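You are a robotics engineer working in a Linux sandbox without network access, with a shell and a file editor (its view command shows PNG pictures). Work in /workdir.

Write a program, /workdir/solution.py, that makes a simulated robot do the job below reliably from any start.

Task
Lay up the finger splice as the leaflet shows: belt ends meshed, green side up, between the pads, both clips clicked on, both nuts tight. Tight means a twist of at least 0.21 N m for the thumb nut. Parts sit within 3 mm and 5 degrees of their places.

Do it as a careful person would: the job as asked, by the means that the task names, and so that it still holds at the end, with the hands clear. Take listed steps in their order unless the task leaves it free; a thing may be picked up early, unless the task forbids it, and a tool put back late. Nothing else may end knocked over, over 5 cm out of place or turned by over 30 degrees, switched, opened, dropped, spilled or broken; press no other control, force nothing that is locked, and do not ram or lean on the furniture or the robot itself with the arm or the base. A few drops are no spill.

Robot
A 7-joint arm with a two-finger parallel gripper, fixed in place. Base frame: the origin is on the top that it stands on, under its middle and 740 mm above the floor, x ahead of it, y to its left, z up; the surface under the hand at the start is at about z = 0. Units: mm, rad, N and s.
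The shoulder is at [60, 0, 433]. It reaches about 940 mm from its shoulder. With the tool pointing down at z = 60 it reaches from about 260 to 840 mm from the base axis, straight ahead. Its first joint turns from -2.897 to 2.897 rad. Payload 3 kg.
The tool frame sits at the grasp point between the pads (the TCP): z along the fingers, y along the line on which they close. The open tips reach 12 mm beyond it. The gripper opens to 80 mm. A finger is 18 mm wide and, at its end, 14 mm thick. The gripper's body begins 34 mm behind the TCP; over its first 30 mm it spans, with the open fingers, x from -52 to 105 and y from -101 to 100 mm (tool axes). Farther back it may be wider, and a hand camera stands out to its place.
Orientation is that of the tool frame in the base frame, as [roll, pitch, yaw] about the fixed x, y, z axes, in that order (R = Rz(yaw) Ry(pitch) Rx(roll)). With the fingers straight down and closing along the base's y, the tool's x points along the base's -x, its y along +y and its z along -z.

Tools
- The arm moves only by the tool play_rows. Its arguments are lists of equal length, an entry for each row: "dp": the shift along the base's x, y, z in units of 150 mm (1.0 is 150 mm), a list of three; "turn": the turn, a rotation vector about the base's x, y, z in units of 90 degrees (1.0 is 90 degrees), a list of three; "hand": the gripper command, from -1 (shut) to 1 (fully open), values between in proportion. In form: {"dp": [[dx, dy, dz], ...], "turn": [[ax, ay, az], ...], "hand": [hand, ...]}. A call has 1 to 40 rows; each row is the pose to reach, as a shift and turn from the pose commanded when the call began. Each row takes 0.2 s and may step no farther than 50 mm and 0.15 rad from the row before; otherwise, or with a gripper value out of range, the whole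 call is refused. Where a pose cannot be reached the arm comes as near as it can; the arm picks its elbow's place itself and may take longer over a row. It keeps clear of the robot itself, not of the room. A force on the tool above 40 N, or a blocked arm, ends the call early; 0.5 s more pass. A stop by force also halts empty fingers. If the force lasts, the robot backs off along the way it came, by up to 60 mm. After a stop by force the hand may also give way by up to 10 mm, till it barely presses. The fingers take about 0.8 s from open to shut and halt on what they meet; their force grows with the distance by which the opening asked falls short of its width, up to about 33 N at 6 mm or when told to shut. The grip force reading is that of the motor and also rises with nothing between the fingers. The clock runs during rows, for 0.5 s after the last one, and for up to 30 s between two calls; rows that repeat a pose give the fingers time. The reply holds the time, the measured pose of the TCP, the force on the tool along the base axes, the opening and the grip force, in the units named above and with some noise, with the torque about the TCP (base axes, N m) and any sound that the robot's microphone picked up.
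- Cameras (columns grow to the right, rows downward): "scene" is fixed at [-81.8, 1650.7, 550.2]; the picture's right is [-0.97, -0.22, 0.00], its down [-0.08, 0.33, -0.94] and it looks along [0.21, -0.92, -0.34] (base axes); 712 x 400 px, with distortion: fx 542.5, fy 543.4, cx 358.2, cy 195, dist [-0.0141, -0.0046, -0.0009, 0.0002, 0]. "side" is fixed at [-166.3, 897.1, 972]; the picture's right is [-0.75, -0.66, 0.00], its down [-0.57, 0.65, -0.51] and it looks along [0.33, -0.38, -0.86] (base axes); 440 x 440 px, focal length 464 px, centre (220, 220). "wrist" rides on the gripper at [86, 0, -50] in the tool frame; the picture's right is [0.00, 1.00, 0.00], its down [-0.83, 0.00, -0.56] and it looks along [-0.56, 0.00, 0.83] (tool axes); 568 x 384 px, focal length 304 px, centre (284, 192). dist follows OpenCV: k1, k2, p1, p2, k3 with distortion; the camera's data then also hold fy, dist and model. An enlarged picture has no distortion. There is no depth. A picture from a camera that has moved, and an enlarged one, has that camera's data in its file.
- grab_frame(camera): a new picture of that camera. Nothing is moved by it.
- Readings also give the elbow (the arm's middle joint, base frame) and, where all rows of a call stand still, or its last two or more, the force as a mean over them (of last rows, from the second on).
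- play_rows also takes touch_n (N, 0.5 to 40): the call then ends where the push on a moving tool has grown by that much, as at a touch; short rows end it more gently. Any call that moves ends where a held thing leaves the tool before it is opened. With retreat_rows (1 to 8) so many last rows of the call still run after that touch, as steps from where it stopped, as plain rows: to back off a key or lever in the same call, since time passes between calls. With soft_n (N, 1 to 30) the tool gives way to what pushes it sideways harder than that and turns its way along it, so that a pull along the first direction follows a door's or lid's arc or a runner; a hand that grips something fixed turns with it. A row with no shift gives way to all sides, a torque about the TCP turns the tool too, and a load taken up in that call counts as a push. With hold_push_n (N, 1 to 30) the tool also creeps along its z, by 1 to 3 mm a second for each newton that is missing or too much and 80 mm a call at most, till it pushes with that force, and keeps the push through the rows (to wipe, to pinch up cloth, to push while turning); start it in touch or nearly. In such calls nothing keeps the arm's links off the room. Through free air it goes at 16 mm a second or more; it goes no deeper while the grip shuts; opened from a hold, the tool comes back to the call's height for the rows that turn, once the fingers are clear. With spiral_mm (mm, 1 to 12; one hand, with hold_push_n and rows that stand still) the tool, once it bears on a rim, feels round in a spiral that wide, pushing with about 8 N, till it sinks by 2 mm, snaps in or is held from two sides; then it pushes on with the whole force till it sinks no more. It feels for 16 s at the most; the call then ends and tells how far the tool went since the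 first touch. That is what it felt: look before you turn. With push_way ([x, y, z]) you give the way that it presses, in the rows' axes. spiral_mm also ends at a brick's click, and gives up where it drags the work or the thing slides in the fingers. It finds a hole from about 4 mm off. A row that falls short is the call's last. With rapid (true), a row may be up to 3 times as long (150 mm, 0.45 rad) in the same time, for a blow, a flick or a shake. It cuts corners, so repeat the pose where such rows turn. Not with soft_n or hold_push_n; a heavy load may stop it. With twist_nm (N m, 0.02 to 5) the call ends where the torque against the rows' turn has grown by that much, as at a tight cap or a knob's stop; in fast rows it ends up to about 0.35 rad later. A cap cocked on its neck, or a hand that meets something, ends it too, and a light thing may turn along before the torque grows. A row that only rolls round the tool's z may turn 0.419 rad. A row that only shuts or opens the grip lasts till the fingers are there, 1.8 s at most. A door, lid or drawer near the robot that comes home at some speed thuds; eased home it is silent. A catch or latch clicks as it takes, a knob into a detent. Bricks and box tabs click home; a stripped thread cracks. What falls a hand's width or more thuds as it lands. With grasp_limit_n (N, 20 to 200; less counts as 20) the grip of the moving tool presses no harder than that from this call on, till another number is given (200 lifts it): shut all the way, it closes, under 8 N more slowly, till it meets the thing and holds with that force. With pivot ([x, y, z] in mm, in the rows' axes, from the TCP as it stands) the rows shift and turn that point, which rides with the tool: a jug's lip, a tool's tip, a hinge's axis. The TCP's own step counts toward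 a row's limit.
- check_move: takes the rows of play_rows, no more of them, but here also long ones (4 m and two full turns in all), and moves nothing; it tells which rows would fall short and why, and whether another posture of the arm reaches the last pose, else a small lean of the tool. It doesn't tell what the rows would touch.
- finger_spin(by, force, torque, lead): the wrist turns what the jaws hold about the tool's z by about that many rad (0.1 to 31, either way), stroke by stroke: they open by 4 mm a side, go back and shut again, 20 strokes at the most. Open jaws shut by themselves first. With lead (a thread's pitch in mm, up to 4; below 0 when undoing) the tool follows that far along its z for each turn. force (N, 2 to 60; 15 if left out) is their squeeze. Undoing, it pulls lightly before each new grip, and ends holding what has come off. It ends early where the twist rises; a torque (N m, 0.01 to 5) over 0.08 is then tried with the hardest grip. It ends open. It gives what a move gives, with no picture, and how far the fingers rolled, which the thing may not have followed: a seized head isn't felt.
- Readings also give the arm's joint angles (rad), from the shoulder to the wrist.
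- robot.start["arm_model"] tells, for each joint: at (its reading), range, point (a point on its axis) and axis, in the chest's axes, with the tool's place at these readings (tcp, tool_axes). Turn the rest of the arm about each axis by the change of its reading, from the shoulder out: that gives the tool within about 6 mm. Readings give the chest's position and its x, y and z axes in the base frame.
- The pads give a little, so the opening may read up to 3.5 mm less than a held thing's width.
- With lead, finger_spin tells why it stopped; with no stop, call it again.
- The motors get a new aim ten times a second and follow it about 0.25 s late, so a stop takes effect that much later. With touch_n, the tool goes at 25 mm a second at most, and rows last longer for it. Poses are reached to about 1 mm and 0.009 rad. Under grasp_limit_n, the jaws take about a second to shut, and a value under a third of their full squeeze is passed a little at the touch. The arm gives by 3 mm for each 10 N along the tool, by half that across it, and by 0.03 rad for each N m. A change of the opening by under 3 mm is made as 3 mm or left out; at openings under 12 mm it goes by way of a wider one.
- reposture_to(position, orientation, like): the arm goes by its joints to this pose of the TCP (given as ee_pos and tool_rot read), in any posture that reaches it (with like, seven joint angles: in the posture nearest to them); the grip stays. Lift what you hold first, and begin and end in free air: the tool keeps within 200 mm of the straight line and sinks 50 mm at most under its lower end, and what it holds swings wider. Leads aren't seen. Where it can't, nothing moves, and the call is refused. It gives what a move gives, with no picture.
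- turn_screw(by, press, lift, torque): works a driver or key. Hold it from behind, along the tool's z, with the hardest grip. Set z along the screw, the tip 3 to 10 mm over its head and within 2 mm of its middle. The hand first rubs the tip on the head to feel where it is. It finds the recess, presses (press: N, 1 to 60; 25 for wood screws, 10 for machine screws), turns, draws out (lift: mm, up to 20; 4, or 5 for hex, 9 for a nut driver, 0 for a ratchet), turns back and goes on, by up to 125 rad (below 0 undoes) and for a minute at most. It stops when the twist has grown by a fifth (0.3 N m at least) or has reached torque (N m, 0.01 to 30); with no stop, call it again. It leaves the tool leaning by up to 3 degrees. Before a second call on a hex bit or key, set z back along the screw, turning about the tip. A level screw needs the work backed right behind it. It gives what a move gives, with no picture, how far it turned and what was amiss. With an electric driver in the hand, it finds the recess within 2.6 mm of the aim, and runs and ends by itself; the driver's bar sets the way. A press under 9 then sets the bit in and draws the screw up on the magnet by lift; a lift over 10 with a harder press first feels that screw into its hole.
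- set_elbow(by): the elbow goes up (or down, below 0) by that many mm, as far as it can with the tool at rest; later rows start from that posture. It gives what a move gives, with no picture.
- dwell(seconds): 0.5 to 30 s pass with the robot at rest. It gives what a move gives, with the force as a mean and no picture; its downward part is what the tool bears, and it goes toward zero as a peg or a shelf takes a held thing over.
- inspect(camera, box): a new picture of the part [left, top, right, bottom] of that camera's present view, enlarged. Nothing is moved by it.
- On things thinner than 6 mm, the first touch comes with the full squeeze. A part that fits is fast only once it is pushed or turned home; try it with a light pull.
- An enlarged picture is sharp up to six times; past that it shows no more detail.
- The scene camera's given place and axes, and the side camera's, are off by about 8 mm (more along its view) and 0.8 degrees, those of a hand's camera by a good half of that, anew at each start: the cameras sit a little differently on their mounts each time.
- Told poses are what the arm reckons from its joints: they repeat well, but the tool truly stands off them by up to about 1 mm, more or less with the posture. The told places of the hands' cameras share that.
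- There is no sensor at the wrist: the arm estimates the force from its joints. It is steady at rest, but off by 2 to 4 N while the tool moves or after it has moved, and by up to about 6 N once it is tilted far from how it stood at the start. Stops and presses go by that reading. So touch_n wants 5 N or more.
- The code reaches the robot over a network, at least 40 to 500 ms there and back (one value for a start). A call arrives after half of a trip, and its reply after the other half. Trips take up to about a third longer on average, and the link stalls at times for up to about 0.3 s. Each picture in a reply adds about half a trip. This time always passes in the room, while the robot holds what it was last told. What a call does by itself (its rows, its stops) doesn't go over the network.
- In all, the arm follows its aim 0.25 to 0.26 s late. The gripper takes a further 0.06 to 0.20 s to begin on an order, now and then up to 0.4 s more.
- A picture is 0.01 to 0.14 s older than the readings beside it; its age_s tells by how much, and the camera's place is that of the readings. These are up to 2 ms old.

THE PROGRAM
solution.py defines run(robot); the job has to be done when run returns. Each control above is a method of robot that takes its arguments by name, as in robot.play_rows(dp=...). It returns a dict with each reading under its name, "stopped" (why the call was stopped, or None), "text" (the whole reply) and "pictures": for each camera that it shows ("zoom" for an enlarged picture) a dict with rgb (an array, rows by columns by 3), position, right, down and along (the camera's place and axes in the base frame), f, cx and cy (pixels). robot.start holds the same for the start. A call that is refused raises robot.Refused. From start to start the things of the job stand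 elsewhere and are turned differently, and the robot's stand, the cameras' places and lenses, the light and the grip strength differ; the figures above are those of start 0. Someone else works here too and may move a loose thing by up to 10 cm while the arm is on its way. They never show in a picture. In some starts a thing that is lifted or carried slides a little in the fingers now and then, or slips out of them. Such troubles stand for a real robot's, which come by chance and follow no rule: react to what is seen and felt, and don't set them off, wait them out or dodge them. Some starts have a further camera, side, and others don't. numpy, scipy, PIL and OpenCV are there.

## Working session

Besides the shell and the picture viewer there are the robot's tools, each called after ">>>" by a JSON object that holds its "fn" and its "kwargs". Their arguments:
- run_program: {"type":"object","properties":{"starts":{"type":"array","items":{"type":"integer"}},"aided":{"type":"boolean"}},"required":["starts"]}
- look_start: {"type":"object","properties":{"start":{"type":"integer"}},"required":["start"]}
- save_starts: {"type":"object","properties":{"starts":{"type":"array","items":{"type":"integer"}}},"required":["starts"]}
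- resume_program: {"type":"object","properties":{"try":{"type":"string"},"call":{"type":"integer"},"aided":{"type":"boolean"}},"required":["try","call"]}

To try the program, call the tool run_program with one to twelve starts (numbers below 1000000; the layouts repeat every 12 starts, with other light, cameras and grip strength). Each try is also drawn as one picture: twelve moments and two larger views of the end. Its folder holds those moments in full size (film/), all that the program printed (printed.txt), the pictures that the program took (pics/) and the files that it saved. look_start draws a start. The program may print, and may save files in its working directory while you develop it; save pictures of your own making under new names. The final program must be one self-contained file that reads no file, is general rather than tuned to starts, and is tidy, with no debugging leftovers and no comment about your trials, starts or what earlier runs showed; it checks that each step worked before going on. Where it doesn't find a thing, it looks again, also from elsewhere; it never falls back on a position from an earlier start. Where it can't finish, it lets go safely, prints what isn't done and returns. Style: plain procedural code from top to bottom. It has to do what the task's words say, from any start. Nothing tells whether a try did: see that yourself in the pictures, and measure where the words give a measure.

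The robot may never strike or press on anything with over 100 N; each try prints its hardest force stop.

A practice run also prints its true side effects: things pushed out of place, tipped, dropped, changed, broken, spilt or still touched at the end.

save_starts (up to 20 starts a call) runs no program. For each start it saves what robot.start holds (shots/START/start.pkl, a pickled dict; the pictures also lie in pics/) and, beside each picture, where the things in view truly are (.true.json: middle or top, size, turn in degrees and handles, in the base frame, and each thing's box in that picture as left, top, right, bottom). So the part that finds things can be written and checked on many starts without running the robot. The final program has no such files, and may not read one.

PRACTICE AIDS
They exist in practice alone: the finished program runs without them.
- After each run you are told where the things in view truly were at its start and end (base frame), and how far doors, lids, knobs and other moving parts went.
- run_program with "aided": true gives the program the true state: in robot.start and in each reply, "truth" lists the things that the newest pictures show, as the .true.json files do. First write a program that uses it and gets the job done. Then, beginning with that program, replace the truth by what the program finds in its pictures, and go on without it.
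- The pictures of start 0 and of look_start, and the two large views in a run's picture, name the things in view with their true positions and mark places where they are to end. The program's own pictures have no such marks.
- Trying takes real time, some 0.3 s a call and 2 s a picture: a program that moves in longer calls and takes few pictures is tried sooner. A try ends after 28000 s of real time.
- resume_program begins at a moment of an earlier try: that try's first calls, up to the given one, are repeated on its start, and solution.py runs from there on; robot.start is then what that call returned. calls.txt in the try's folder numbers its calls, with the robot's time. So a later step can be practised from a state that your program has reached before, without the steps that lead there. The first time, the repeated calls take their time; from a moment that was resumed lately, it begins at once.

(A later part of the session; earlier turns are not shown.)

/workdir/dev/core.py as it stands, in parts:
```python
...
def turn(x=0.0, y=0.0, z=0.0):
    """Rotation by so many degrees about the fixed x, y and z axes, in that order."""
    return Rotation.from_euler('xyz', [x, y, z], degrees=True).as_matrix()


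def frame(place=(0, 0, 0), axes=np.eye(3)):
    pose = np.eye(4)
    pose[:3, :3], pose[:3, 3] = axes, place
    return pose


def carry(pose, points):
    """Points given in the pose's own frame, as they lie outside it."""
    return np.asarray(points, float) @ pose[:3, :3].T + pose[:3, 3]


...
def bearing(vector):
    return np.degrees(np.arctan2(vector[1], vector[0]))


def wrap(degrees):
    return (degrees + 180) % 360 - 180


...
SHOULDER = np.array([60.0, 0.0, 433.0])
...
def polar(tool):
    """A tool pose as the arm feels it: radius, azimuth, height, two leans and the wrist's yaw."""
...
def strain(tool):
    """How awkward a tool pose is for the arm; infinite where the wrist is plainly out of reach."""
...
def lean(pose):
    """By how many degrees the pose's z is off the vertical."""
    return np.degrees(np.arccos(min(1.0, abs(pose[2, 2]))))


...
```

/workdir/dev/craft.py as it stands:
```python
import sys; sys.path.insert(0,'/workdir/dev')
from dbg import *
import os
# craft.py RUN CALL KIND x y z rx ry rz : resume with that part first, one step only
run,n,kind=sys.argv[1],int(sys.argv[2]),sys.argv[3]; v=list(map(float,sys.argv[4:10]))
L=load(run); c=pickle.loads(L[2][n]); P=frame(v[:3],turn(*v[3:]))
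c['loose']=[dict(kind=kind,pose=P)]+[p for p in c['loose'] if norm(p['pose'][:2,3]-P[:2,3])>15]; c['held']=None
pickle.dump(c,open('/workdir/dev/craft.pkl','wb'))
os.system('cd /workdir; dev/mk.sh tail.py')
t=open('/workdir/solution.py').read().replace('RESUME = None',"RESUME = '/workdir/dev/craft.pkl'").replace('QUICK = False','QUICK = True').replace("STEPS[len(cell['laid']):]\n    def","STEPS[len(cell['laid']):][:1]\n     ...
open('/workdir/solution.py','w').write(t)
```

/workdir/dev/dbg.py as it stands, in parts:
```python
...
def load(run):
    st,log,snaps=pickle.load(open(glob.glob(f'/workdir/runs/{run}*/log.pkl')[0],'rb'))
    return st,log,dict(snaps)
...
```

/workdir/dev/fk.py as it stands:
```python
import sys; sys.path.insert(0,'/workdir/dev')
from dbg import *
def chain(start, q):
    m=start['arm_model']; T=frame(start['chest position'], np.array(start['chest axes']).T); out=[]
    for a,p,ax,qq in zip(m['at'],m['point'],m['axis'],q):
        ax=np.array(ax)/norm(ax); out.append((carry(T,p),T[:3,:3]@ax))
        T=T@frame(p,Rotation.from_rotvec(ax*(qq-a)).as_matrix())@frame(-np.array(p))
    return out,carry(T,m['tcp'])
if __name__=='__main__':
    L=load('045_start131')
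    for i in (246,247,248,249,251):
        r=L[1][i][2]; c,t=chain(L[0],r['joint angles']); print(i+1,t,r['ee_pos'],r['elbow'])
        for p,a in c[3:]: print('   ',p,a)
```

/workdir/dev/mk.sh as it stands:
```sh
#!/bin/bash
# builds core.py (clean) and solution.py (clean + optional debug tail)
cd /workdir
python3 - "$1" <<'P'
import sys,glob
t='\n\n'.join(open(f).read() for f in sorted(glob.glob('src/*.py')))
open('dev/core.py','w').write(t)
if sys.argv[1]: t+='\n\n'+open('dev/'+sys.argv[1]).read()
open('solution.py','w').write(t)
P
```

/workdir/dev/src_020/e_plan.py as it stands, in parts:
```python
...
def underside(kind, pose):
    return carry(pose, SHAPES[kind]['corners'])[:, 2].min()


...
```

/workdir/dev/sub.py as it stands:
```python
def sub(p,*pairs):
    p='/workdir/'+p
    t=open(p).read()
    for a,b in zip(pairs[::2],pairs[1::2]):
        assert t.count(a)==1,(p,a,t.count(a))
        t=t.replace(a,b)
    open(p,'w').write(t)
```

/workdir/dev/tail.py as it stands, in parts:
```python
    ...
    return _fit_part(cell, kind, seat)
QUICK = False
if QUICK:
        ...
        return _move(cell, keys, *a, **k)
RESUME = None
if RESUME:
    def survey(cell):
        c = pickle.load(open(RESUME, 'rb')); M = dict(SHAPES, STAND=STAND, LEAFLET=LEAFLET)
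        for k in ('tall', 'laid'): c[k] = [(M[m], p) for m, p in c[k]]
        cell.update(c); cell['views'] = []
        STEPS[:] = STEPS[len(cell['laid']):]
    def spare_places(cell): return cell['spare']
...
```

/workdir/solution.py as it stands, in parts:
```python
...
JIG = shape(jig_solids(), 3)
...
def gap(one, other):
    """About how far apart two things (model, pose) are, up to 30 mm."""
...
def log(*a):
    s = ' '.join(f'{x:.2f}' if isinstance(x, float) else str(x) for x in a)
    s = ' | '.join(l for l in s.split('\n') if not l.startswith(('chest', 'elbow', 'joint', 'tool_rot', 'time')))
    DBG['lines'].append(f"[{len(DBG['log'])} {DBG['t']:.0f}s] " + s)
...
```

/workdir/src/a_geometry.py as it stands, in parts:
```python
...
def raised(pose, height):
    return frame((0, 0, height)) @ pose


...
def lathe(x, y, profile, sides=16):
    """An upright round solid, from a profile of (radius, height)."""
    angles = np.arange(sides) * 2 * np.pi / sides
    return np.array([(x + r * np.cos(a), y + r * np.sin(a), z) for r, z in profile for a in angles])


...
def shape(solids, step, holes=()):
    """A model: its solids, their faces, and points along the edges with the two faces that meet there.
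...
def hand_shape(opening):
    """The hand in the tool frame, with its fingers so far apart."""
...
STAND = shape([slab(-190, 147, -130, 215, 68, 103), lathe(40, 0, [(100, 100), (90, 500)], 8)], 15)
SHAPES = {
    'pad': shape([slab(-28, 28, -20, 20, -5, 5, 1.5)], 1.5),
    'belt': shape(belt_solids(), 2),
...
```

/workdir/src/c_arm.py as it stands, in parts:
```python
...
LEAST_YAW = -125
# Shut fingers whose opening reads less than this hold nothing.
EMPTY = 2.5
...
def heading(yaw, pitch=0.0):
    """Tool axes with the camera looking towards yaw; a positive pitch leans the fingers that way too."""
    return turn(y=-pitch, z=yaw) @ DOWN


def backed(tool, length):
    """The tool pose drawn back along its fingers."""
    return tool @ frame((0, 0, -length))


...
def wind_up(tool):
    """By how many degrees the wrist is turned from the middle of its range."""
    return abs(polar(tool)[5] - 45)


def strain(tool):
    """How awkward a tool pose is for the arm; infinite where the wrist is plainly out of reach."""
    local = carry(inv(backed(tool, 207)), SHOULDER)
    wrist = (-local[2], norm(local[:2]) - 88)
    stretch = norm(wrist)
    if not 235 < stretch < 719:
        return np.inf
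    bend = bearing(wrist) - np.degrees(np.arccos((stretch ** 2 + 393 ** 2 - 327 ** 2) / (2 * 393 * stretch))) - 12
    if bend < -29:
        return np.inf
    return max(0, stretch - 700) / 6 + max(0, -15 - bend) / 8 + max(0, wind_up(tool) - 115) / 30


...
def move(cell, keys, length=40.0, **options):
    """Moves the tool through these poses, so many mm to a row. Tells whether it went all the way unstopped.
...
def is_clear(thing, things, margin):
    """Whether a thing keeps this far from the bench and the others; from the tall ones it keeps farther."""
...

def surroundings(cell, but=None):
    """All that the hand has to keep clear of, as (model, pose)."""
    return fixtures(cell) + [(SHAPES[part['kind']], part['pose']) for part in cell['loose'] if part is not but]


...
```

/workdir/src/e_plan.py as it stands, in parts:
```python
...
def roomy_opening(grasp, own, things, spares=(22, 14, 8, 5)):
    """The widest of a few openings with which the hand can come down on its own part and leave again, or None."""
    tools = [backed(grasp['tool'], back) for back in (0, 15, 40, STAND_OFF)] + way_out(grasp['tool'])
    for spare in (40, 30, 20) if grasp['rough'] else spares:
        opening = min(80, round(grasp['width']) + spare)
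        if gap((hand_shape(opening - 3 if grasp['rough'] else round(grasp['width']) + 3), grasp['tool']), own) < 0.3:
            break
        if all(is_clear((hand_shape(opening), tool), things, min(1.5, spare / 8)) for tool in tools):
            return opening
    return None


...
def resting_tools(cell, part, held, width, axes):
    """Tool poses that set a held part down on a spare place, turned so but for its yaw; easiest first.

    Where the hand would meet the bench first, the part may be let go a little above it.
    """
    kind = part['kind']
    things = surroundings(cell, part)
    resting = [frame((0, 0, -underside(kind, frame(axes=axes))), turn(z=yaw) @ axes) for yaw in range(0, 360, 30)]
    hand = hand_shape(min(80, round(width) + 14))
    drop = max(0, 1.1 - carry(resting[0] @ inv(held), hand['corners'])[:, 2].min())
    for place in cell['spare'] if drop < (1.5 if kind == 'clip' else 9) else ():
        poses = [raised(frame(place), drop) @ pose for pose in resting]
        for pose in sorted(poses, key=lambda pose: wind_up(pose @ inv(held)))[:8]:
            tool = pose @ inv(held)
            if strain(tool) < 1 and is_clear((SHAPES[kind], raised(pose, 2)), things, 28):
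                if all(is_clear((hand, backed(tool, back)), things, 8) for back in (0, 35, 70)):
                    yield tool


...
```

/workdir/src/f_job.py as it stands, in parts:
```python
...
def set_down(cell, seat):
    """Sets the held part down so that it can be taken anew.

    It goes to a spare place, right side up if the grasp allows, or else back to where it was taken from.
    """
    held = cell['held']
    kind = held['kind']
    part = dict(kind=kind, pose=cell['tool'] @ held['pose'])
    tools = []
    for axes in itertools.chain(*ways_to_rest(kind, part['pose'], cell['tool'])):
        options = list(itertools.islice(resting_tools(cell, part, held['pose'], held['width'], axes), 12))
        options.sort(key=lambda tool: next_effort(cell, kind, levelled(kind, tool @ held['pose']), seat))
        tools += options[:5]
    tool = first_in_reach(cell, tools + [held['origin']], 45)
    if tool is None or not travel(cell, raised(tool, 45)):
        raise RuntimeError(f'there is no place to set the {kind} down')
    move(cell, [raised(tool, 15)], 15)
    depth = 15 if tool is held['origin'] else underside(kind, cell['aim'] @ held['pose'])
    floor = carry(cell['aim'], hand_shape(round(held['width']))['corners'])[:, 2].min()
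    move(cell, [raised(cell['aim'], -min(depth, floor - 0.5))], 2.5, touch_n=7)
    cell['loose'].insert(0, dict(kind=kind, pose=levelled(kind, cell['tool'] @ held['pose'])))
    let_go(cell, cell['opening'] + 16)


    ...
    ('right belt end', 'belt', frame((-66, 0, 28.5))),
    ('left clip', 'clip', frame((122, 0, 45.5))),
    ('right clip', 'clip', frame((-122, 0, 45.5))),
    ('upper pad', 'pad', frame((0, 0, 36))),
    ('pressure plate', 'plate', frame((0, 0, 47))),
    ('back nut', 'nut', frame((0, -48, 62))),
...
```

View /workdir/pics/m2.png

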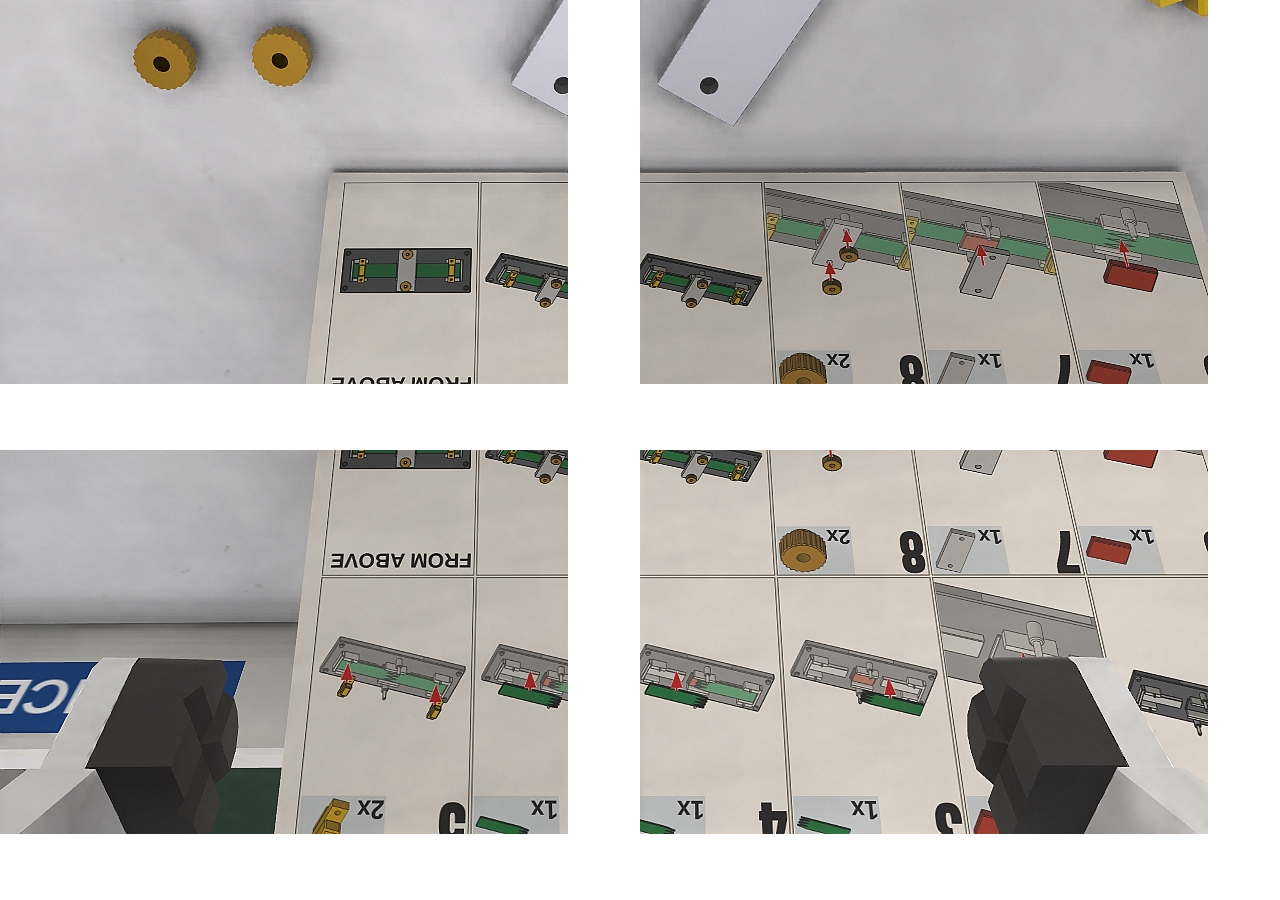

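```bash
cd /workdir; cat > dev/fore4.py <<'P'
import sys; sys.path.insert(0,'/workdir/dev')
from dbg import *
rows=pickle.load(open('/workdir/dev/rows.pkl','rb'))
def ring(y,r): return [(88+r*np.cos(a),y,-207+r*np.sin(a)) for a in np.arange(8)*np.pi/4]
C=np.array(ring(-45,50)+ring(100,50)+ring(128,30))
def pred(T,sw):
    b=bearing(carry(inv(T),SHOULDER))
    return min(carry(T@frame(axes=turn(z=b+s)),C)[:,2].min() for s in sw)
R=[r for r in rows if lean(r['tool'])>15 and r['tool'][2,3]<100]
for r in R:
    T=r['tool']; r['p0']=pred(T,[0]); r['p30']=pred(T,[-30,0,30]); r['p55']=pred(T,[-55,-28,0,28,55])
    r['sw']=wrap(bearing(carry(inv(T),r['chain'][4][0]))-bearing(carry(inv(T),SHOULDER)))
    r['act']=pred(T,[r['sw']]); r['off']=norm(carry(inv(T),SHOULDER)[:2])
print(len(R))
for k in('p0','p30','p55'):
    d=np.array([r['act']-r[k] for r in R]); print(k,np.percentile(d,[0,0.5,2,10,50]).round())
seen=set()
for r in sorted(R,key=lambda r:r['p55']):
    if r['p55']>35: break
    p=polar(r['tool'])*[1,1,1,57.3,57.3,1]
    key=tuple((p/[100,400,100,15,15,40]).round())
    if key in seen: continue
    seen.add(key)
    print(r['run'],r['call'],p[[0,2,3,4,5]].round(),'act',round(r['act']),'pred',round(r['p0']),round(r['p30']),round(r['p55']),'sw',round(r['sw']),'off',round(r['off']),'strain',round(strain(r['tool']),1))
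print('worst misses')
seen=set()
for r in sorted(R,key=lambda r:r['act']-r['p30'])[:60]:
    p=polar(r['tool'])*[1,1,1,57.3,57.3,1]
    key=tuple((p/[100,400,100,15,15,40]).round())
    if key in seen: continue
    seen.add(key)
    print(r['run'],r['call'],p[[0,2,3,4,5]].round(),'act',round(r['act']),'pred',round(r['p0']),round(r['p30']),round(r['p55']),'sw',round(r['sw']),'off',round(r['off']),np.array(r['q'][4:]).round(1))
P
python3 dev/fore4.py
```

```text
3134
p0 [-80. -37. -25. -12.   4.]
p30 [-30. -13.  -4.   2.  27.]
p55 [-14.  -1.  -0.   6.  45.]
035_start6 24 [406.  76. -71.  49.  55.] act 102 pred 45 -17 -54 sw -29 off 498 strain 0.0
035_start6 25 [449.  80. -65.  58.  48.] act 101 pred 49 -12 -50 sw -26 off 498 strain 0.0
027_start3 297 [430.  66. -71.  36.  63.] act 100 pred 55 -6 -44 sw -22 off 550 strain 0.0
045_start130 135 [428.  38. -68. -15. 102.] act 59 pred 48 -8 -43 sw -5 off 539 strain 0.0
027_start3 299 [465.  78. -66.  45.  55.] act 107 pred 68 8 -31 sw -19 off 551 strain 0.0
045_start130 134 [427.  52. -68. -15. 102.] act 72 pred 60 5 -29 sw -6 off 530 strain 0.0
021_start22 138 [432.  36. -59.  37.  58.] act 70 pred 74 11 -28 sw 2 off 581 strain 0.0
027_start1 458 [475.  22. -50. -32. 123.] act 95 pred 48 0 -25 sw -25 off 460 strain 0.0
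027_start0 247 [472.  38. -53.  46.  49.] act 86 pred 80 16 -24 sw -3 off 596 strain 0.0
026_start32 113 [541.  30. -57.  32.  60.] act 96 pred 70 12 -24 sw -14 off 670 strain 0.0
040_start117 202 [406.  23. -46. -38. 130.] act 152 pred 60 9 -20 sw -57 off 385 strain 0.0
028_start10 204 [429.  39. -50.  49.  46.] act 125 pred 87 23 -19 sw -22 off 563 strain 0.0
045_start130 137 [418.  61. -70.  -4.  94.] act 82 pred 71 16 -19 sw -5 off 538 strain 0.0
021_start15 201 [431.  29. -53.  38.  55.] act 93 pred 84 23 -17 sw -5 off 588 strain 0.0
045_start127 164 [476.  29. -52.  39.  53.] act 149 pred 84 23 -16 sw -38 off 618 strain 0.0
021_start22 137 [433.  52. -59.  37.  58.] act 83 pred 87 25 -14 sw 2 off 570 strain 0.0
039_start11 111 [416.  23. -56.  20.  70.] act 138 pred 84 28 -8 sw -32 off 577 strain 0.0
028_start10 218 [429.  51. -50.  49.  45.] act 117 pred 99 35 -6 sw -10 off 553 strain 0.0
027_start3 316 [429.  24. -52.  31.  59.] act 72 pred 91 34 -3 sw 10 off 593 strain 0.0
028_start24 223 [476.  30. -38.  53.  36.] act 122 pred 102 43 0 sw -11 off 597 strain 0.0
027_start0 267 [517.  62. -48.  51.  43.] act 106 pred 104 40 0 sw -1 off 595 strain 0.0
028_start10 235 [570.  24. -43.  42.  45.] act 89 pred 96 39 1 sw 4 off 686 strain 0.0
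027_start1 292 [485.  30. -36.  54.  34.] act 129 pred 104 44 1 sw -14 off 601 strain 0.0
028_start10 320 [433.  29. -38.  53.  36.] act 113 pred 104 45 1 sw -5 off 574 strain 0.0
040_start113 123 [434.  30. -37.  53.  35.] act 94 pred 106 47 3 sw 7 off 573 strain 0.0
028_start10 221 [477.  60. -45.  54.  40.] act 124 pred 110 46 4 sw -8 off 565 strain 0.0
026_start32 115 [574.  59. -53.  38.  55.] act 121 pred 99 42 6 sw -11 off 670 strain 0.0
045_start128 119 [574.  60. -53.  37.  55.] act 122 pred 99 42 6 sw -12 off 669 strain 0.0
027_start1 460 [444.  58. -54. -26. 116.] act 128 pred 83 35 10 sw -24 off 459 strain 0.0
037_start104 278 [540.  23. -32.  51.  32.] act 129 pred 111 55 13 sw -11 off 651 strain 0.0
028_start10 541 [432.  23. -37.  47.  38.] act 140 pred 110 55 13 sw -18 off 589 strain 0.0
040_start117 203 [371.  57. -51. -32. 123.] act 187 pred 94 43 14 sw -56 off 385 strain 0.0
040_start115 143 [450.  31. -43. -29. 124.] act 169 pred 74 32 14 sw -60 off 406 strain 0.0
027_start1 456 [475.  67. -51. -32. 123.] act 135 pred 85 39 17 sw -26 off 442 strain 0.0
028_start24 367 [475.  18. -40.  37.  46.] act 131 pred 108 56 17 sw -15 off 630 strain 0.0
040_start116 143 [540.  75. -57.  32.  61.] act 133 pred 108 52 18 sw -12 off 641 strain 0.0
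040_start117 199 [406.  67. -46. -38. 130.] act 197 pred 95 46 21 sw -58 off 363 strain 0.0
027_start0 182 [478.  30. -20.  62.  18.] act 124 pred 126 70 21 sw 1 off 577 strain 0.0
021_start20 181 [573.  65. -51.  36.  55.] act 124 pred 114 58 22 sw -5 off 670 strain 0.0
021_start15 197 [431.  74. -53.  38.  55.] act 137 pred 124 63 25 sw -7 off 556 strain 0.0
039_start11 113 [440.  58. -53.  28.  63.] act 168 pred 118 62 26 sw -29 off 578 strain 0.0
028_start10 236 [601.  50. -40.  44.  42.] act 119 pred 122 65 26 sw 2 off 686 strain inf
040_start115 126 [819.  17. -37. -26. 126.] act 51 pred 48 30 27 sw -3 off 666 strain 3.0
026_start31 213 [529.  60. -35.  55.  33.] act 179 pred 131 72 29 sw -28 off 599 strain 0.0
027_start3 317 [462.  59. -48.  36.  53.] act 109 pred 127 70 32 sw 9 off 592 strain 0.0
039_start11 109 [416.  67. -56.  20.  70.] act 179 pred 122 68 33 sw -33 off 550 strain 0.0
021_start20 176 [540.  77. -54.  31.  60.] act 133 pred 123 68 34 sw -5 off 642 strain 0.0
worst misses
045_start131 251 [406.  45. -42. -43. 135.] act -2 pred 78 28 1 sw 58 off 345 [ 1.  -0.4 -2. ]
045_start131 252 [365.  80. -47. -37. 128.] act 34 pred 114 64 36 sw 57 off 345 [ 1.2 -0.1 -2. ]
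045_start131 248 [405.  67. -42. -43. 135.] act 19 pred 95 47 21 sw 57 off 334 [ 1.  -0.4 -2. ]
026_start29 389 [ 237.   19.  -27.    6. -107.] act 107 pred 155 124 104 sw 51 off 335 [ 1.1 -0.   1.6]
020_start23 118 [388.  84.  29. -18.  58.] act 153 pred 192 169 155 sw -60 off 331 [-1.1 -0.4 -0.6]
020_start15 30 [225.  19.   6.  19. -17.] act 165 pred 194 180 164 sw 54 off 351 [ 1.3  0.3 -0.8]
026_start29 387 [ 241.   40.  -27.    8. -109.] act 131 pred 176 145 125 sw 47 off 335 [1.1 0.1 1.6]
020_start23 116 [411.  26.  28. -21.  54.] act 97 pred 134 111 97 sw -54 off 331 [-0.9 -0.5 -0.7]
020_start16 88 [363.  81.  12. -27.  24.] act 151 pred 172 164 164 sw -108 off 186 [-2.5  0.5  1. ]
020_start16 86 [395.  21.  11. -28.  21.] act 91 pred 112 104 104 sw -109 off 185 [-2.6  0.6  1. ]
028_start24 251 [189.  18.  12.  16. 143.] act 161 pred 188 172 157 sw -49 off 308 [-1.1 -0.1 -1.9]
026_start29 390 [ 245.   77.  -27.    9. -113.] act 174 pred 213 182 163 sw 39 off 333 [1.  0.2 1.8]
020_start19 46 [155.  20.  30.  34. -41.] act 137 pred 169 145 122 sw 45 off 389 [ 1.2  0.9 -0.5]
027_start4 205 [377.  75.  22. -12.  62.] act 175 pred 197 181 175 sw -63 off 333 [-1.2 -0.3 -0.4]
027_start4 202 [384.  39.  22. -12.  60.] act 140 pred 162 147 141 sw -59 off 336 [-1.  -0.4 -0.5]
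027_start4 204 [388.  17.  22. -13.  59.] act 117 pred 140 124 117 sw -57 off 334 [-1.  -0.5 -0.6]
040_start113 162 [785.  92.   8. -37. 191.] act 137 pred 146 143 130 sw -38 off 427 [-0.8 -0.  -2.9]
028_start5 29 [147.  41.  11.  23. 155.] act 193 pred 215 198 180 sw -37 off 294 [-0.9  0.  -2.3]
026_start35 129 [411.  18. -27. -20. -54.] act 74 pred 98 79 74 sw 57 off 333 [ 0.9 -0.5  0.6]
028_start11 192 [389.  75. -28. -17. -58.] act 133 pred 157 137 133 sw 57 off 335 [ 1.1 -0.3  0.6]
027_start4 242 [403.  60.  22. -13.  60.] act 161 pred 180 166 161 sw -48 off 347 [-0.9 -0.3 -0.7]
028_start24 253 [204.  76.  11.  17. 147.] act 227 pred 247 231 216 sw -37 off 305 [-0.9  0.2 -2.1]
```

```bash
cd /workdir; cat > /tmp/e.py <<'P'
import sys; sys.path.insert(0,'/workdir/dev')
from sub import sub
sub('src/a_geometry.py',
"""SHAPES = {
""",
"""# The forearm's end, in the tool frame turned so that x points to the wrist's middle.
WRIST_MIDDLE = np.array([88.0, 0.0, -207.0])
WRIST = shape([lathe(0, 0, [(50, -45), (50, 100), (30, 128)], 8) @ turn(x=90) + WRIST_MIDDLE], 12)
SHAPES = {
""")
sub('src/c_arm.py',
'''def strain(tool):
    """How awkward a tool pose is for the arm; infinite where the wrist is plainly out of reach."""
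    local = carry(inv(backed(tool, 207)), SHOULDER)
    wrist = (-local[2], norm(local[:2]) - 88)
''',
'''def wrist_poses(tool):
    """Where the wrist may stand: mostly towards the shoulder, but the arm may swing it round the tool either way."""
    towards = bearing(carry(inv(tool), SHOULDER))
    poses = [tool @ frame(axes=turn(z=towards + swing)) for swing in (0, -28, 28, -56, 56)]
    return [pose for pose in poses if norm(carry(pose, WRIST_MIDDLE) - SHOULDER) < 720]


def strain(tool):
    """How awkward a tool pose is for the arm; infinite where the wrist is out of reach or may meet the bench."""
    local = carry(inv(tool), SHOULDER)
    wrist = (WRIST_MIDDLE[2] - local[2], norm(local[:2]) - WRIST_MIDDLE[0])
''',
'''    if bend < -29:
        return np.inf
    return max(0, stretch - 700) / 6 + max(0, -15 - bend) / 8 + max(0, wind_up(tool) - 115) / 30
''',
'''    height = min(carry(pose, WRIST['corners'])[:, 2].min() for pose in wrist_poses(tool))
    if bend < -29 or height < 10:
        return np.inf
    return np.maximum(0, [(stretch - 700) / 6, (-15 - bend) / 8, (wind_up(tool) - 115) / 30, (40 - height) / 10]).sum()
''',
'''def surroundings(cell, but=None):
''',
'''def wrist_is_clear(poses, things):
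    """Whether the wrist, standing in any of these ways, is clear of the things; the arm itself minds its stand."""
    return all(is_clear((WRIST, pose), [thing for thing in things if thing[0] is not STAND], 4) for pose in poses)


def surroundings(cell, but=None):
''')
sub('src/e_plan.py',
"""        if all(is_clear((hand_shape(opening), tool), things, min(1.5, spare / 8)) for tool in tools):
            return opening
""",
"""        if all(is_clear((hand_shape(opening), tool), things, min(1.5, spare / 8)) for tool in tools):
            return opening if wrist_is_clear(wrist_poses(grasp['tool'])[:1], things) else None
""",
"""                if all(is_clear((hand, backed(tool, back)), things, 8) for back in (0, 35, 70)):
                    yield tool
""",
"""                hand_is_clear = all(is_clear((hand, backed(tool, back)), things, 8) for back in (0, 35, 70))
                if hand_is_clear and wrist_is_clear(wrist_poses(tool), things):
                    yield tool
""")
sub('src/f_job.py',
"""    move(cell, [raised(tool, 15)], 15)
    depth = 15 if tool is held['origin'] else underside(kind, cell['aim'] @ held['pose'])
    floor = carry(cell['aim'], hand_shape(round(held['width']))['corners'])[:, 2].min()
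    move(cell, [raised(cell['aim'], -min(depth, floor - 0.5))], 2.5, touch_n=7)
""",
"""    if move(cell, [raised(tool, 15)], 15):
        depth = 15 if tool is held['origin'] else underside(kind, cell['aim'] @ held['pose'])
        floor = carry(cell['aim'], hand_shape(round(held['width']))['corners'])[:, 2].min()
        move(cell, [raised(cell['aim'], -min(depth, floor - 0.5))], 2.5, touch_n=7)
""",
"""    ('left clip', 'clip', frame((122, 0, 45.5))),
    ('right clip', 'clip', frame((-122, 0, 45.5))),
""",
"""    ('right clip', 'clip', frame((-122, 0, 45.5))),
    ('left clip', 'clip', frame((122, 0, 45.5))),
""")
P
python3 /tmp/e.py; dev/mk.sh tail.py; cat > /tmp/t.py <<'P'
import sys; sys.path.insert(0,'/workdir/dev')
from dbg import *
print(WRIST['corners'].min(0),WRIST['corners'].max(0))
T=frame((464.2,-37.5,45.1),Rotation.from_euler('xyz',[-3.142,-1.047,-0.876]).as_matrix()); print(strain(T))
t=time.time(); [strain(T) for _ in range(1000)]; print(time.time()-t)
# which set-down yaws remain
for r in (400,480,570):
  for pitch,z in ((-57,18),(-60,20),(-70,30),(-85,60)):
    print(r,pitch,[ (y,round(float(strain(frame((60+r,0,z),heading(y,pitch)))),1)) for y in range(-120,211,15) if strain(frame((60+r,0,z),heading(y,pitch)))<1])
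P
python3 /tmp/t.py
```

```text
[  38.  -45. -257.] [ 138.  128. -157.]
inf
0.13368630409240723
400 -57 [(-90, 0.7), (-75, 0.2), (-60, 0.0), (-45, 0.0), (-30, 0.0), (-15, 0.0), (0, 0.0), (15, 0.0)]
400 -60 [(-90, 0.7), (-75, 0.2), (-60, 0.0), (-45, 0.0), (-30, 0.0), (-15, 0.0), (0, 0.0), (15, 0.6)]
400 -70 [(-60, 0.4), (-45, 0.0), (-30, 0.0), (-15, 0.0)]
400 -85 [(-30, 0.3), (-15, 0.4)]
480 -57 [(-90, 0.7), (-75, 0.2), (-60, 0.0), (-45, 0.0), (-30, 0.0), (-15, 0.0), (0, 0.0), (15, 0.0)]
480 -60 [(-75, 0.2), (-60, 0.0), (-45, 0.0), (-30, 0.0), (-15, 0.0), (0, 0.0), (15, 0.8)]
480 -70 [(-60, 1.0), (-45, 0.0), (-30, 0.0), (-15, 0.0), (0, 0.0)]
480 -85 [(-30, 0.6)]
570 -57 [(-75, 0.2), (-60, 0.0), (-45, 0.0), (45, 0.0)]
570 -60 [(-75, 0.6), (-60, 0.0), (-45, 0.0), (45, 0.1)]
570 -70 [(-60, 0.0)]
570 -85 []
```

```bash
cd /workdir; ls -d runs/03* ; for d in runs/035* runs/036* runs/038* runs/039*; do echo $d $(grep '^RESUME' $d/solution.py) $(grep -n -m1 -i 'resum\|repeat' $d/calls.txt) $(wc -l < $d/calls.txt) $(python3 -c "
import pickle;s,L,_=pickle.load(open('$d/log.pkl','rb'));print(len(L))"); done; cut -c1-200 runs/035_start6/trace.txt | head -30
```

```text
runs/030_start7
runs/031_start7
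runs/032_start7
runs/033_start7
runs/034_start7
runs/035_start6
runs/036_start8
runs/037_start100
runs/037_start101
runs/037_start102
runs/037_start104
runs/037_start105
runs/037_start106
runs/037_start107
runs/037_start108
runs/037_start109
runs/037_start110
runs/037_start111
runs/037_start7
runs/038_start100
runs/039_start11
runs/035_start6 RESUME = '/workdir/dev/flip_028_start6.pkl' 174 46
runs/036_start8 RESUME = '/workdir/dev/flip_028_start8.pkl' 185 47
runs/038_start100 RESUME = '/workdir/dev/craft.pkl' 341 33
runs/039_start11 RESUME = '/workdir/dev/craft.pkl' 631 163
[0 0s] STEP 2 belt
[1 0s] choose_grasp belt polar [461.59  11.79  41.97  16.75  28.44 149.51] w 40 open 54 cost 3.5 final False 
[4 238s] look_again False [501.  98.  33.][180.    0.  -18.7] 
[6 244s] tidy_arm done 
[11 254s] find_near belt near [501.  98.  33.] -> [501.1  98.4  33.6][-179.2    1.4  -18.7] in jig [ 73.2 -54.6  33.2][-179.3    1.5  -63.7] off [206.1  12.2] (4.6s)
[12 254s] choose_grasp belt polar [461.85  11.81  42.28  18.05  29.3  149.72] w 40 open 54 cost 3.5 final False 
[15 267s] look_again True [501.1  98.6  33.3][-179.     1.3  -18.7] 
[18 273s] grip True opening 39.3 held [-4.4 -0.1 13.7][-0.1 33.1  0. ] 
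[25 290s] set_down [343.5 280.    3.3][  0.    0.  101.5] 
[26 290s] choose_grasp belt polar [395.2   43.92  13.2    0.    -0.    57.53] w 40 open 62 cost 0.0 final True 
[28 294s] look_again True [334.7 325.    2.6][  0.   -0.  101.4] 
[29 294s] choose_grasp belt polar [421.85  49.16  13.21   0.01  -0.    52.26] w 40 open 62 cost 0.0 final True 
[31 297s] look_again True [334.3 324.7   2.7][  0.   -0.  101.4] 
[34 303s] grip True opening 38.9 held [-6.  -0.3 10.9][179.9   0.1 180. ] 
[36 305s] check_hold True [-6.   0.  10.7][179.9  -0.  180. ] sup 0.95 
[40 312s] check_hold True [-5.8  0.  10.7][179.9  -0.  180. ] sup 0.99 
[41 316s] lower belt 0.1 [ 0.68  0.59  0.06  0.05  0.09 -0.02] 
[45 321s] is_seated True 
[45 321s] fit_part =========== belt done (10.3s)
```

```bash
cd /workdir; grep -n "STEPS\[:\]" runs/035_start6/solution.py; dev/mk.sh tail.py; sed -i "s#^RESUME = None#RESUME = '/workdir/dev/flip_028_start6.pkl'#; s/^QUICK = False/QUICK = True/; s/STEPS\[:\] = STEPS\[len(cell\['laid'\]):\]/&[:1]/" solution.py; grep -n "STEPS\[:\]\|^RESUME" solution.py; sed -n '128p' runs/028_start6/calls.txt; sed -n '138p' runs/028_start8/calls.txt; sed -n 237p runs/045_start131/calls.txt
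```

```text
1585:        STEPS[:] = STEPS[len(cell["laid"]):][:1]
1697:RESUME = '/workdir/dev/flip_028_start6.pkl'
1703:        STEPS[:] = STEPS[len(cell['laid']):][:1]
128 229.4 s grab_frame
138 256.8 s grab_frame
237 669.4 s grab_frame
```

>>> {"fn": "resume_program", "kwargs": {"try": "028_start6", "call": 128}}

```text
start 6: the program ran to its end; ended at 325 s after 47 calls; force stops 0; side effects: none; picture: runs/046_start6/film.png
truly, at the start (base frame, mm): fingered belt end middle [598.0, 355.0, 17.0], turned -154.0 degrees; silicone pad middle [191.0, 23.0, 5.0], turned -119.0 degrees; fingered belt end middle [630.0, 288.0, 17.0], turned -154.0 degrees; silicone pad middle [143.0, -133.0, 5.0], turned 68.0 degrees; pressure plate middle [464.0, -50.0, 6.0], turned 30.0 degrees; hold-down clip middle [576.0, 98.0, 14.0], turned -158.0 degrees; thumb nut middle [244.0, -213.0, 9.0], turned -133.0 degrees; hold-down clip middle [680.0, 125.0, 9.0], turned 108.0 degrees; thumb nut middle [98.0, -221.0, 9.0], turned 137.0 degrees; leaflet middle [612.0, -234.0, 133.0], turned -135.0 degrees
truly, at the end (base frame, mm): fingered belt end middle [364.0, 38.0, 29.0], turned 45.0 degrees; silicone pad middle [410.0, 85.0, 21.0], turned -135.0 degrees; fingered belt end middle [457.0, 132.0, 29.0], turned -135.0 degrees; silicone pad middle [143.0, -133.0, 5.0], turned 68.0 degrees; pressure plate middle [464.0, -50.0, 6.0], turned 30.0 degrees; hold-down clip middle [577.0, 98.0, 14.0], turned -158.0 degrees; thumb nut middle [244.0, -213.0, 9.0], turned -133.0 degrees; hold-down clip middle [680.0, 125.0, 9.0], turned 108.0 degrees; thumb nut middle [98.0, -221.0, 9.0], turned 137.0 degrees; leaflet middle [612.0, -234.0, 133.0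], turned -135.0 degrees; belt rest middle [622.0, 324.0, 7.0], turned -154.0 degrees
The splice is laid up.
```

```bash
cd /workdir; cat > dev/low.py <<'P'
import sys; sys.path.insert(0,'/workdir/dev')
from fk import *
# least height of the wrist, its gap to the jig, and any leaning, per try
for f in sorted(glob.glob(f'/workdir/runs/{sys.argv[1]}_*/log.pkl')):
    st,log,snaps=pickle.load(open(f,'rb')); cells=[(n,pickle.loads(b)) for n,b in snaps]; out=[]
    for i,(n,k,r) in enumerate(log):
        if isinstance(r,str) or n in('check_move','grab_frame'): continue
        T=frame(r['ee_pos'],Rotation.from_euler('xyz',r['tool_rot']).as_matrix())
        W=chain(st,r['joint angles'])[0][4][0]; P=T@frame(axes=turn(z=bearing(carry(inv(T),W))))
        low=carry(P,WRIST['corners'])[:,2].min(); g=30
        c=[c for m,c in cells if m<=i+1 and 'jig' in c]
        if c and low<110: g=min(gap((WRIST,P),t) for t in [(JIG,c[-1]['jig'])]+[(SHAPES[m],p) for m,p in c[-1]['laid']])
        out.append((low,g,i+1))
    a=min(out); b=min(out,key=lambda o:o[1])
    print(f.split('/')[-2],f'wrist low {a[0]:.0f} @{a[2]} gap {b[1]:.0f} @{b[2]}','leant',sum('leant' in r['text'] for _,_,r in log if not isinstance(r,str)))
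P
python3 dev/low.py 046; grep -v 'check_hold\|look_again' runs/046_start6/trace.txt | cut -c1-170; sed -i "s#flip_028_start6#flip_028_start8#" solution.py
```

```text
046_start6 wrist low 114 @24 gap 30 @2 leant 0
[0 0s] STEP 2 belt
[1 0s] choose_grasp belt polar [461.59  11.79  41.97  16.75  28.44 149.51] w 40 open 54 cost 3.5 final False 
[6 243s] tidy_arm done 
[11 254s] find_near belt near [501.  98.  33.] -> [500.9  98.5  33.2][-180.     0.   -18.8] in jig [ 73.2 -54.4  32.8][179.9   0.1 -63.8] off [206.29   9.65] (3.6s)
[12 254s] choose_grasp belt polar [461.55  11.86  42.12  16.87  28.42 149.32] w 40 open 54 cost 3.5 final False 
[18 272s] grip True opening 39.3 held [-4.9 -0.  13.8][-0.2 33.  -0.3] 
[26 292s] set_down [343.6 280.1   3.6][-0.  -0.  10.7] 
[27 292s] choose_grasp belt polar [393.67  45.13  13.2   -0.    -0.   -34.41] w 40 open 62 cost 0.0 final True 
[30 296s] choose_grasp belt polar [432.11  41.89  13.23  -0.01  -0.02 -30.79] w 40 open 62 cost 0.0 final True 
[35 304s] grip True opening 38.9 held [-5.9 -0.  10.8][ 179.9    0.  -179.8] 
[42 318s]   ! play_rows stopped in row 14: TOUCH [-1.4, -1.8, 1.3]
[42 318s] lower belt 0.1 [ 0.18 -0.34  0.15  0.14  0.02  0.19] 
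[46 323s] is_seated True 
[46 323s] fit_part =========== belt done (8.5s)
```

>>> {"fn": "resume_program", "kwargs": {"try": "028_start8", "call": 138}}

```text
start 8: the program ran to its end; ended at 346 s after 44 calls; force stops 0; side effects: none; picture: runs/047_start8/film.png
truly, at the start (base frame, mm): fingered belt end middle [590.0, 573.0, 17.0], turned -111.0 degrees; silicone pad middle [268.0, 229.0, 5.0], turned -96.0 degrees; fingered belt end middle [659.0, 547.0, 17.0], turned -111.0 degrees; silicone pad middle [186.0, 142.0, 5.0], turned -155.0 degrees; pressure plate middle [508.0, 109.0, 6.0], turned -106.0 degrees; hold-down clip middle [633.0, 301.0, 14.0], turned -136.0 degrees; thumb nut middle [375.0, -5.0, 9.0], turned -123.0 degrees; hold-down clip middle [715.0, 413.0, 9.0], turned -94.0 degrees; thumb nut middle [281.0, 13.0, 9.0], turned -167.0 degrees
truly, at the end (base frame, mm): fingered belt end middle [528.0, 344.0, 29.0], turned -135.0 degrees; silicone pad middle [481.0, 297.0, 21.0], turned 45.0 degrees; fingered belt end middle [434.0, 250.0, 29.0], turned 45.0 degrees; silicone pad middle [186.0, 142.0, 5.0], turned -155.0 degrees; pressure plate middle [508.0, 109.0, 6.0], turned -106.0 degrees; hold-down clip middle [633.0, 301.0, 14.0], turned -136.0 degrees; thumb nut middle [375.0, -5.0, 9.0], turned -123.0 degrees; hold-down clip middle [715.0, 413.0, 9.0], turned -94.0 degrees; thumb nut middle [281.0, 13.0, 9.0], turned -167.0 degrees; belt rest middle [627.0, 569.0, 7.0], turned -111.0 degrees; leaflet middle [785.0, 97.0, 133.0], turned -133.0 degrees
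The splice is laid up.
```

```bash
cd /workdir; python3 dev/low.py 047; grep 'set_down\|fit_part' runs/047_start8/trace.txt | cut -c1-170; python3 dev/craft.py 045_start131 237 nut -2.7 -337.2 8.7 180 0 -140.3
```

```text
047_start8 wrist low 136 @19 gap 30 @2 leant 0
[20 301s] set_down [264.8 342.8   3. ][  0.    0.  -83.6] (4.5s)
[43 344s] fit_part =========== belt done (13.1s)
```

>>> {"fn": "resume_program", "kwargs": {"try": "045_start131", "call": 237}}

```text
start 131: the program ran to its end; ended at 752 s after 35 calls; force stops 0; side effects: none; picture: runs/048_start131/film.png
truly, at the start (base frame, mm): fingered belt end middle [758.0, -187.0, 17.0], turned 177.0 degrees; silicone pad middle [219.0, -228.0, 5.0], turned 107.0 degrees; fingered belt end middle [754.0, -261.0, 17.0], turned 177.0 degrees; silicone pad middle [64.0, -331.0, 5.0], turned 171.0 degrees; pressure plate middle [271.0, -24.0, 6.0], turned -109.0 degrees; hold-down clip middle [674.0, -435.0, 14.0], turned 167.0 degrees; thumb nut middle [233.0, -297.0, 9.0], turned 177.0 degrees; hold-down clip middle [767.0, -414.0, 9.0], turned 30.0 degrees; thumb nut middle [5.0, -230.0, 9.0], turned -7.0 degrees; leaflet middle [378.0, -494.0, 133.0], turned -170.0 degrees; belt rest middle [765.0, -225.0, 7.0], turned 177.0 degrees
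truly, at the end (base frame, mm): fingered belt end middle [384.0, -230.0, 28.0], turned 0.0 degrees; silicone pad middle [450.0, -230.0, 21.0], turned 180.0 degrees; fingered belt end middle [517.0, -230.0, 28.0], turned 180.0 degrees; silicone pad middle [450.0, -230.0, 36.0], turned 0.0 degrees; pressure plate middle [450.0, -230.0, 47.0], turned 0.0 degrees; hold-down clip middle [572.0, -230.0, 46.0], turned 0.0 degrees; thumb nut middle [450.0, -278.0, 62.0], turned 158.0 degrees; hold-down clip middle [328.0, -230.0, 46.0], turned 0.0 degrees; thumb nut middle [450.0, -182.0, 69.0], turned 74.0 degrees; leaflet middle [378.0, -494.0, 133.0], turned -170.0 degrees; belt rest middle [765.0, -225.0, 7.0], turned 177.0 degrees
The splice is laid up.
```

```bash
cd /workdir; python3 dev/low.py 048; grep -v 'check_hold' runs/048*/trace.txt | cut -c1-170
```

```text
048_start131 wrist low 116 @14 gap 30 @2 leant 0
[0 0s] STEP 8 nut
[1 0s] choose_grasp nut polar [ 344.71 -100.77   18.19   19.09   23.14  140.47] w 29.5 open 52 cost 2.5 final False 
[4 678s] look_again True [  -3.3 -337.4    8.7][-180.     0.  -140.3] 
[7 686s] grip True opening 29.1 held [3.1 0.5 8.9][ 0.1 30.   0. ] 
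[16 716s]   ! play_rows out of reach, approached as far as the arm can: row 7 (row 7: the arm is stretched; short by 9.0 mm and 0.0 rad) [-1.5, -0.6, -0.8]
[16 716s] set_down [609.6 -44.   20.7][ 39.7 -90.    0. ] (4.6s)
[17 716s] choose_grasp nut polar [547.63  -4.96  24.6   21.07 -21.36  44.61] w 29.5 open 52 cost 2.5 final False 
[19 721s] look_again True [630.8 -30.    9. ][   0.    -0.  -142.1] 
[20 721s] choose_grasp nut polar [571.56  -3.01  16.51  -0.01   0.01 -49.07] w 29.5 open 52 cost 0.0 final True 
[22 727s] look_again True [630.5 -30.5   9. ][  -0.    -0.  -142.1] 
[25 734s] grip True opening 29.4 held [0.1 0.4 7.8][179.9   0.2 -90. ] 
[32 746s]   ! play_rows stopped in row 10: TOUCH [-1.0, 0.8, -0.5]
[32 746s] lower nut 7.4 [ 0.53  0.53  7.45  0.07 -0.02  0.22] 
[34 750s] fit_part =========== nut done (6.8s)
```

```bash
cd /workdir; cat > /tmp/e.py <<'P'
import sys; sys.path.insert(0,'/workdir/dev')
from sub import sub
sub('src/c_arm.py',
"""    towards = bearing(carry(inv(tool), SHOULDER))
    poses = [tool @ frame(axes=turn(z=towards + swing)) for swing in (0, -28, 28, -56, 56)]
    return [pose for pose in poses if norm(carry(pose, WRIST_MIDDLE) - SHOULDER) < 720]
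""",
"""    poses = tool @ frame(axes=turn(z=bearing(carry(inv(tool), SHOULDER)))) @ WRIST_SWINGS
    return [pose for pose in poses if norm(carry(pose, WRIST_MIDDLE) - SHOULDER) < 720]
""",
"""# Shut fingers whose""",
"""WRIST_SWINGS = np.array([frame(axes=turn(z=swing)) for swing in sorted(range(-56, 57, 14), key=abs)])
# Shut fingers whose""")
P
python3 /tmp/e.py; dev/mk.sh tail.py; python3 /tmp/t.py | tail -12 | cut -c1-150
```

```text
400 -57 [(-90, 0.7), (-75, 0.2), (-60, 0.0), (-45, 0.0), (-30, 0.0), (-15, 0.0), (0, 0.0), (15, 0.0)]
400 -60 [(-90, 0.7), (-75, 0.2), (-60, 0.0), (-45, 0.0), (-30, 0.0), (-15, 0.0), (0, 0.0), (15, 0.6)]
400 -70 [(-60, 0.4), (-45, 0.0), (-30, 0.0), (-15, 0.0)]
400 -85 [(-30, 0.3), (-15, 0.4)]
480 -57 [(-90, 0.7), (-75, 0.2), (-60, 0.0), (-45, 0.0), (-30, 0.0), (-15, 0.0), (0, 0.0), (15, 0.0)]
480 -60 [(-75, 0.2), (-60, 0.0), (-45, 0.0), (-30, 0.0), (-15, 0.0), (0, 0.0), (15, 0.8)]
480 -70 [(-60, 1.0), (-45, 0.0), (-30, 0.0), (-15, 0.0), (0, 0.0)]
480 -85 [(-30, 0.6)]
570 -57 [(-75, 0.2), (-60, 0.0), (-45, 0.0)]
570 -60 [(-75, 0.6), (-60, 0.0), (-45, 0.0)]
570 -70 [(-60, 0.0)]
570 -85 []
```

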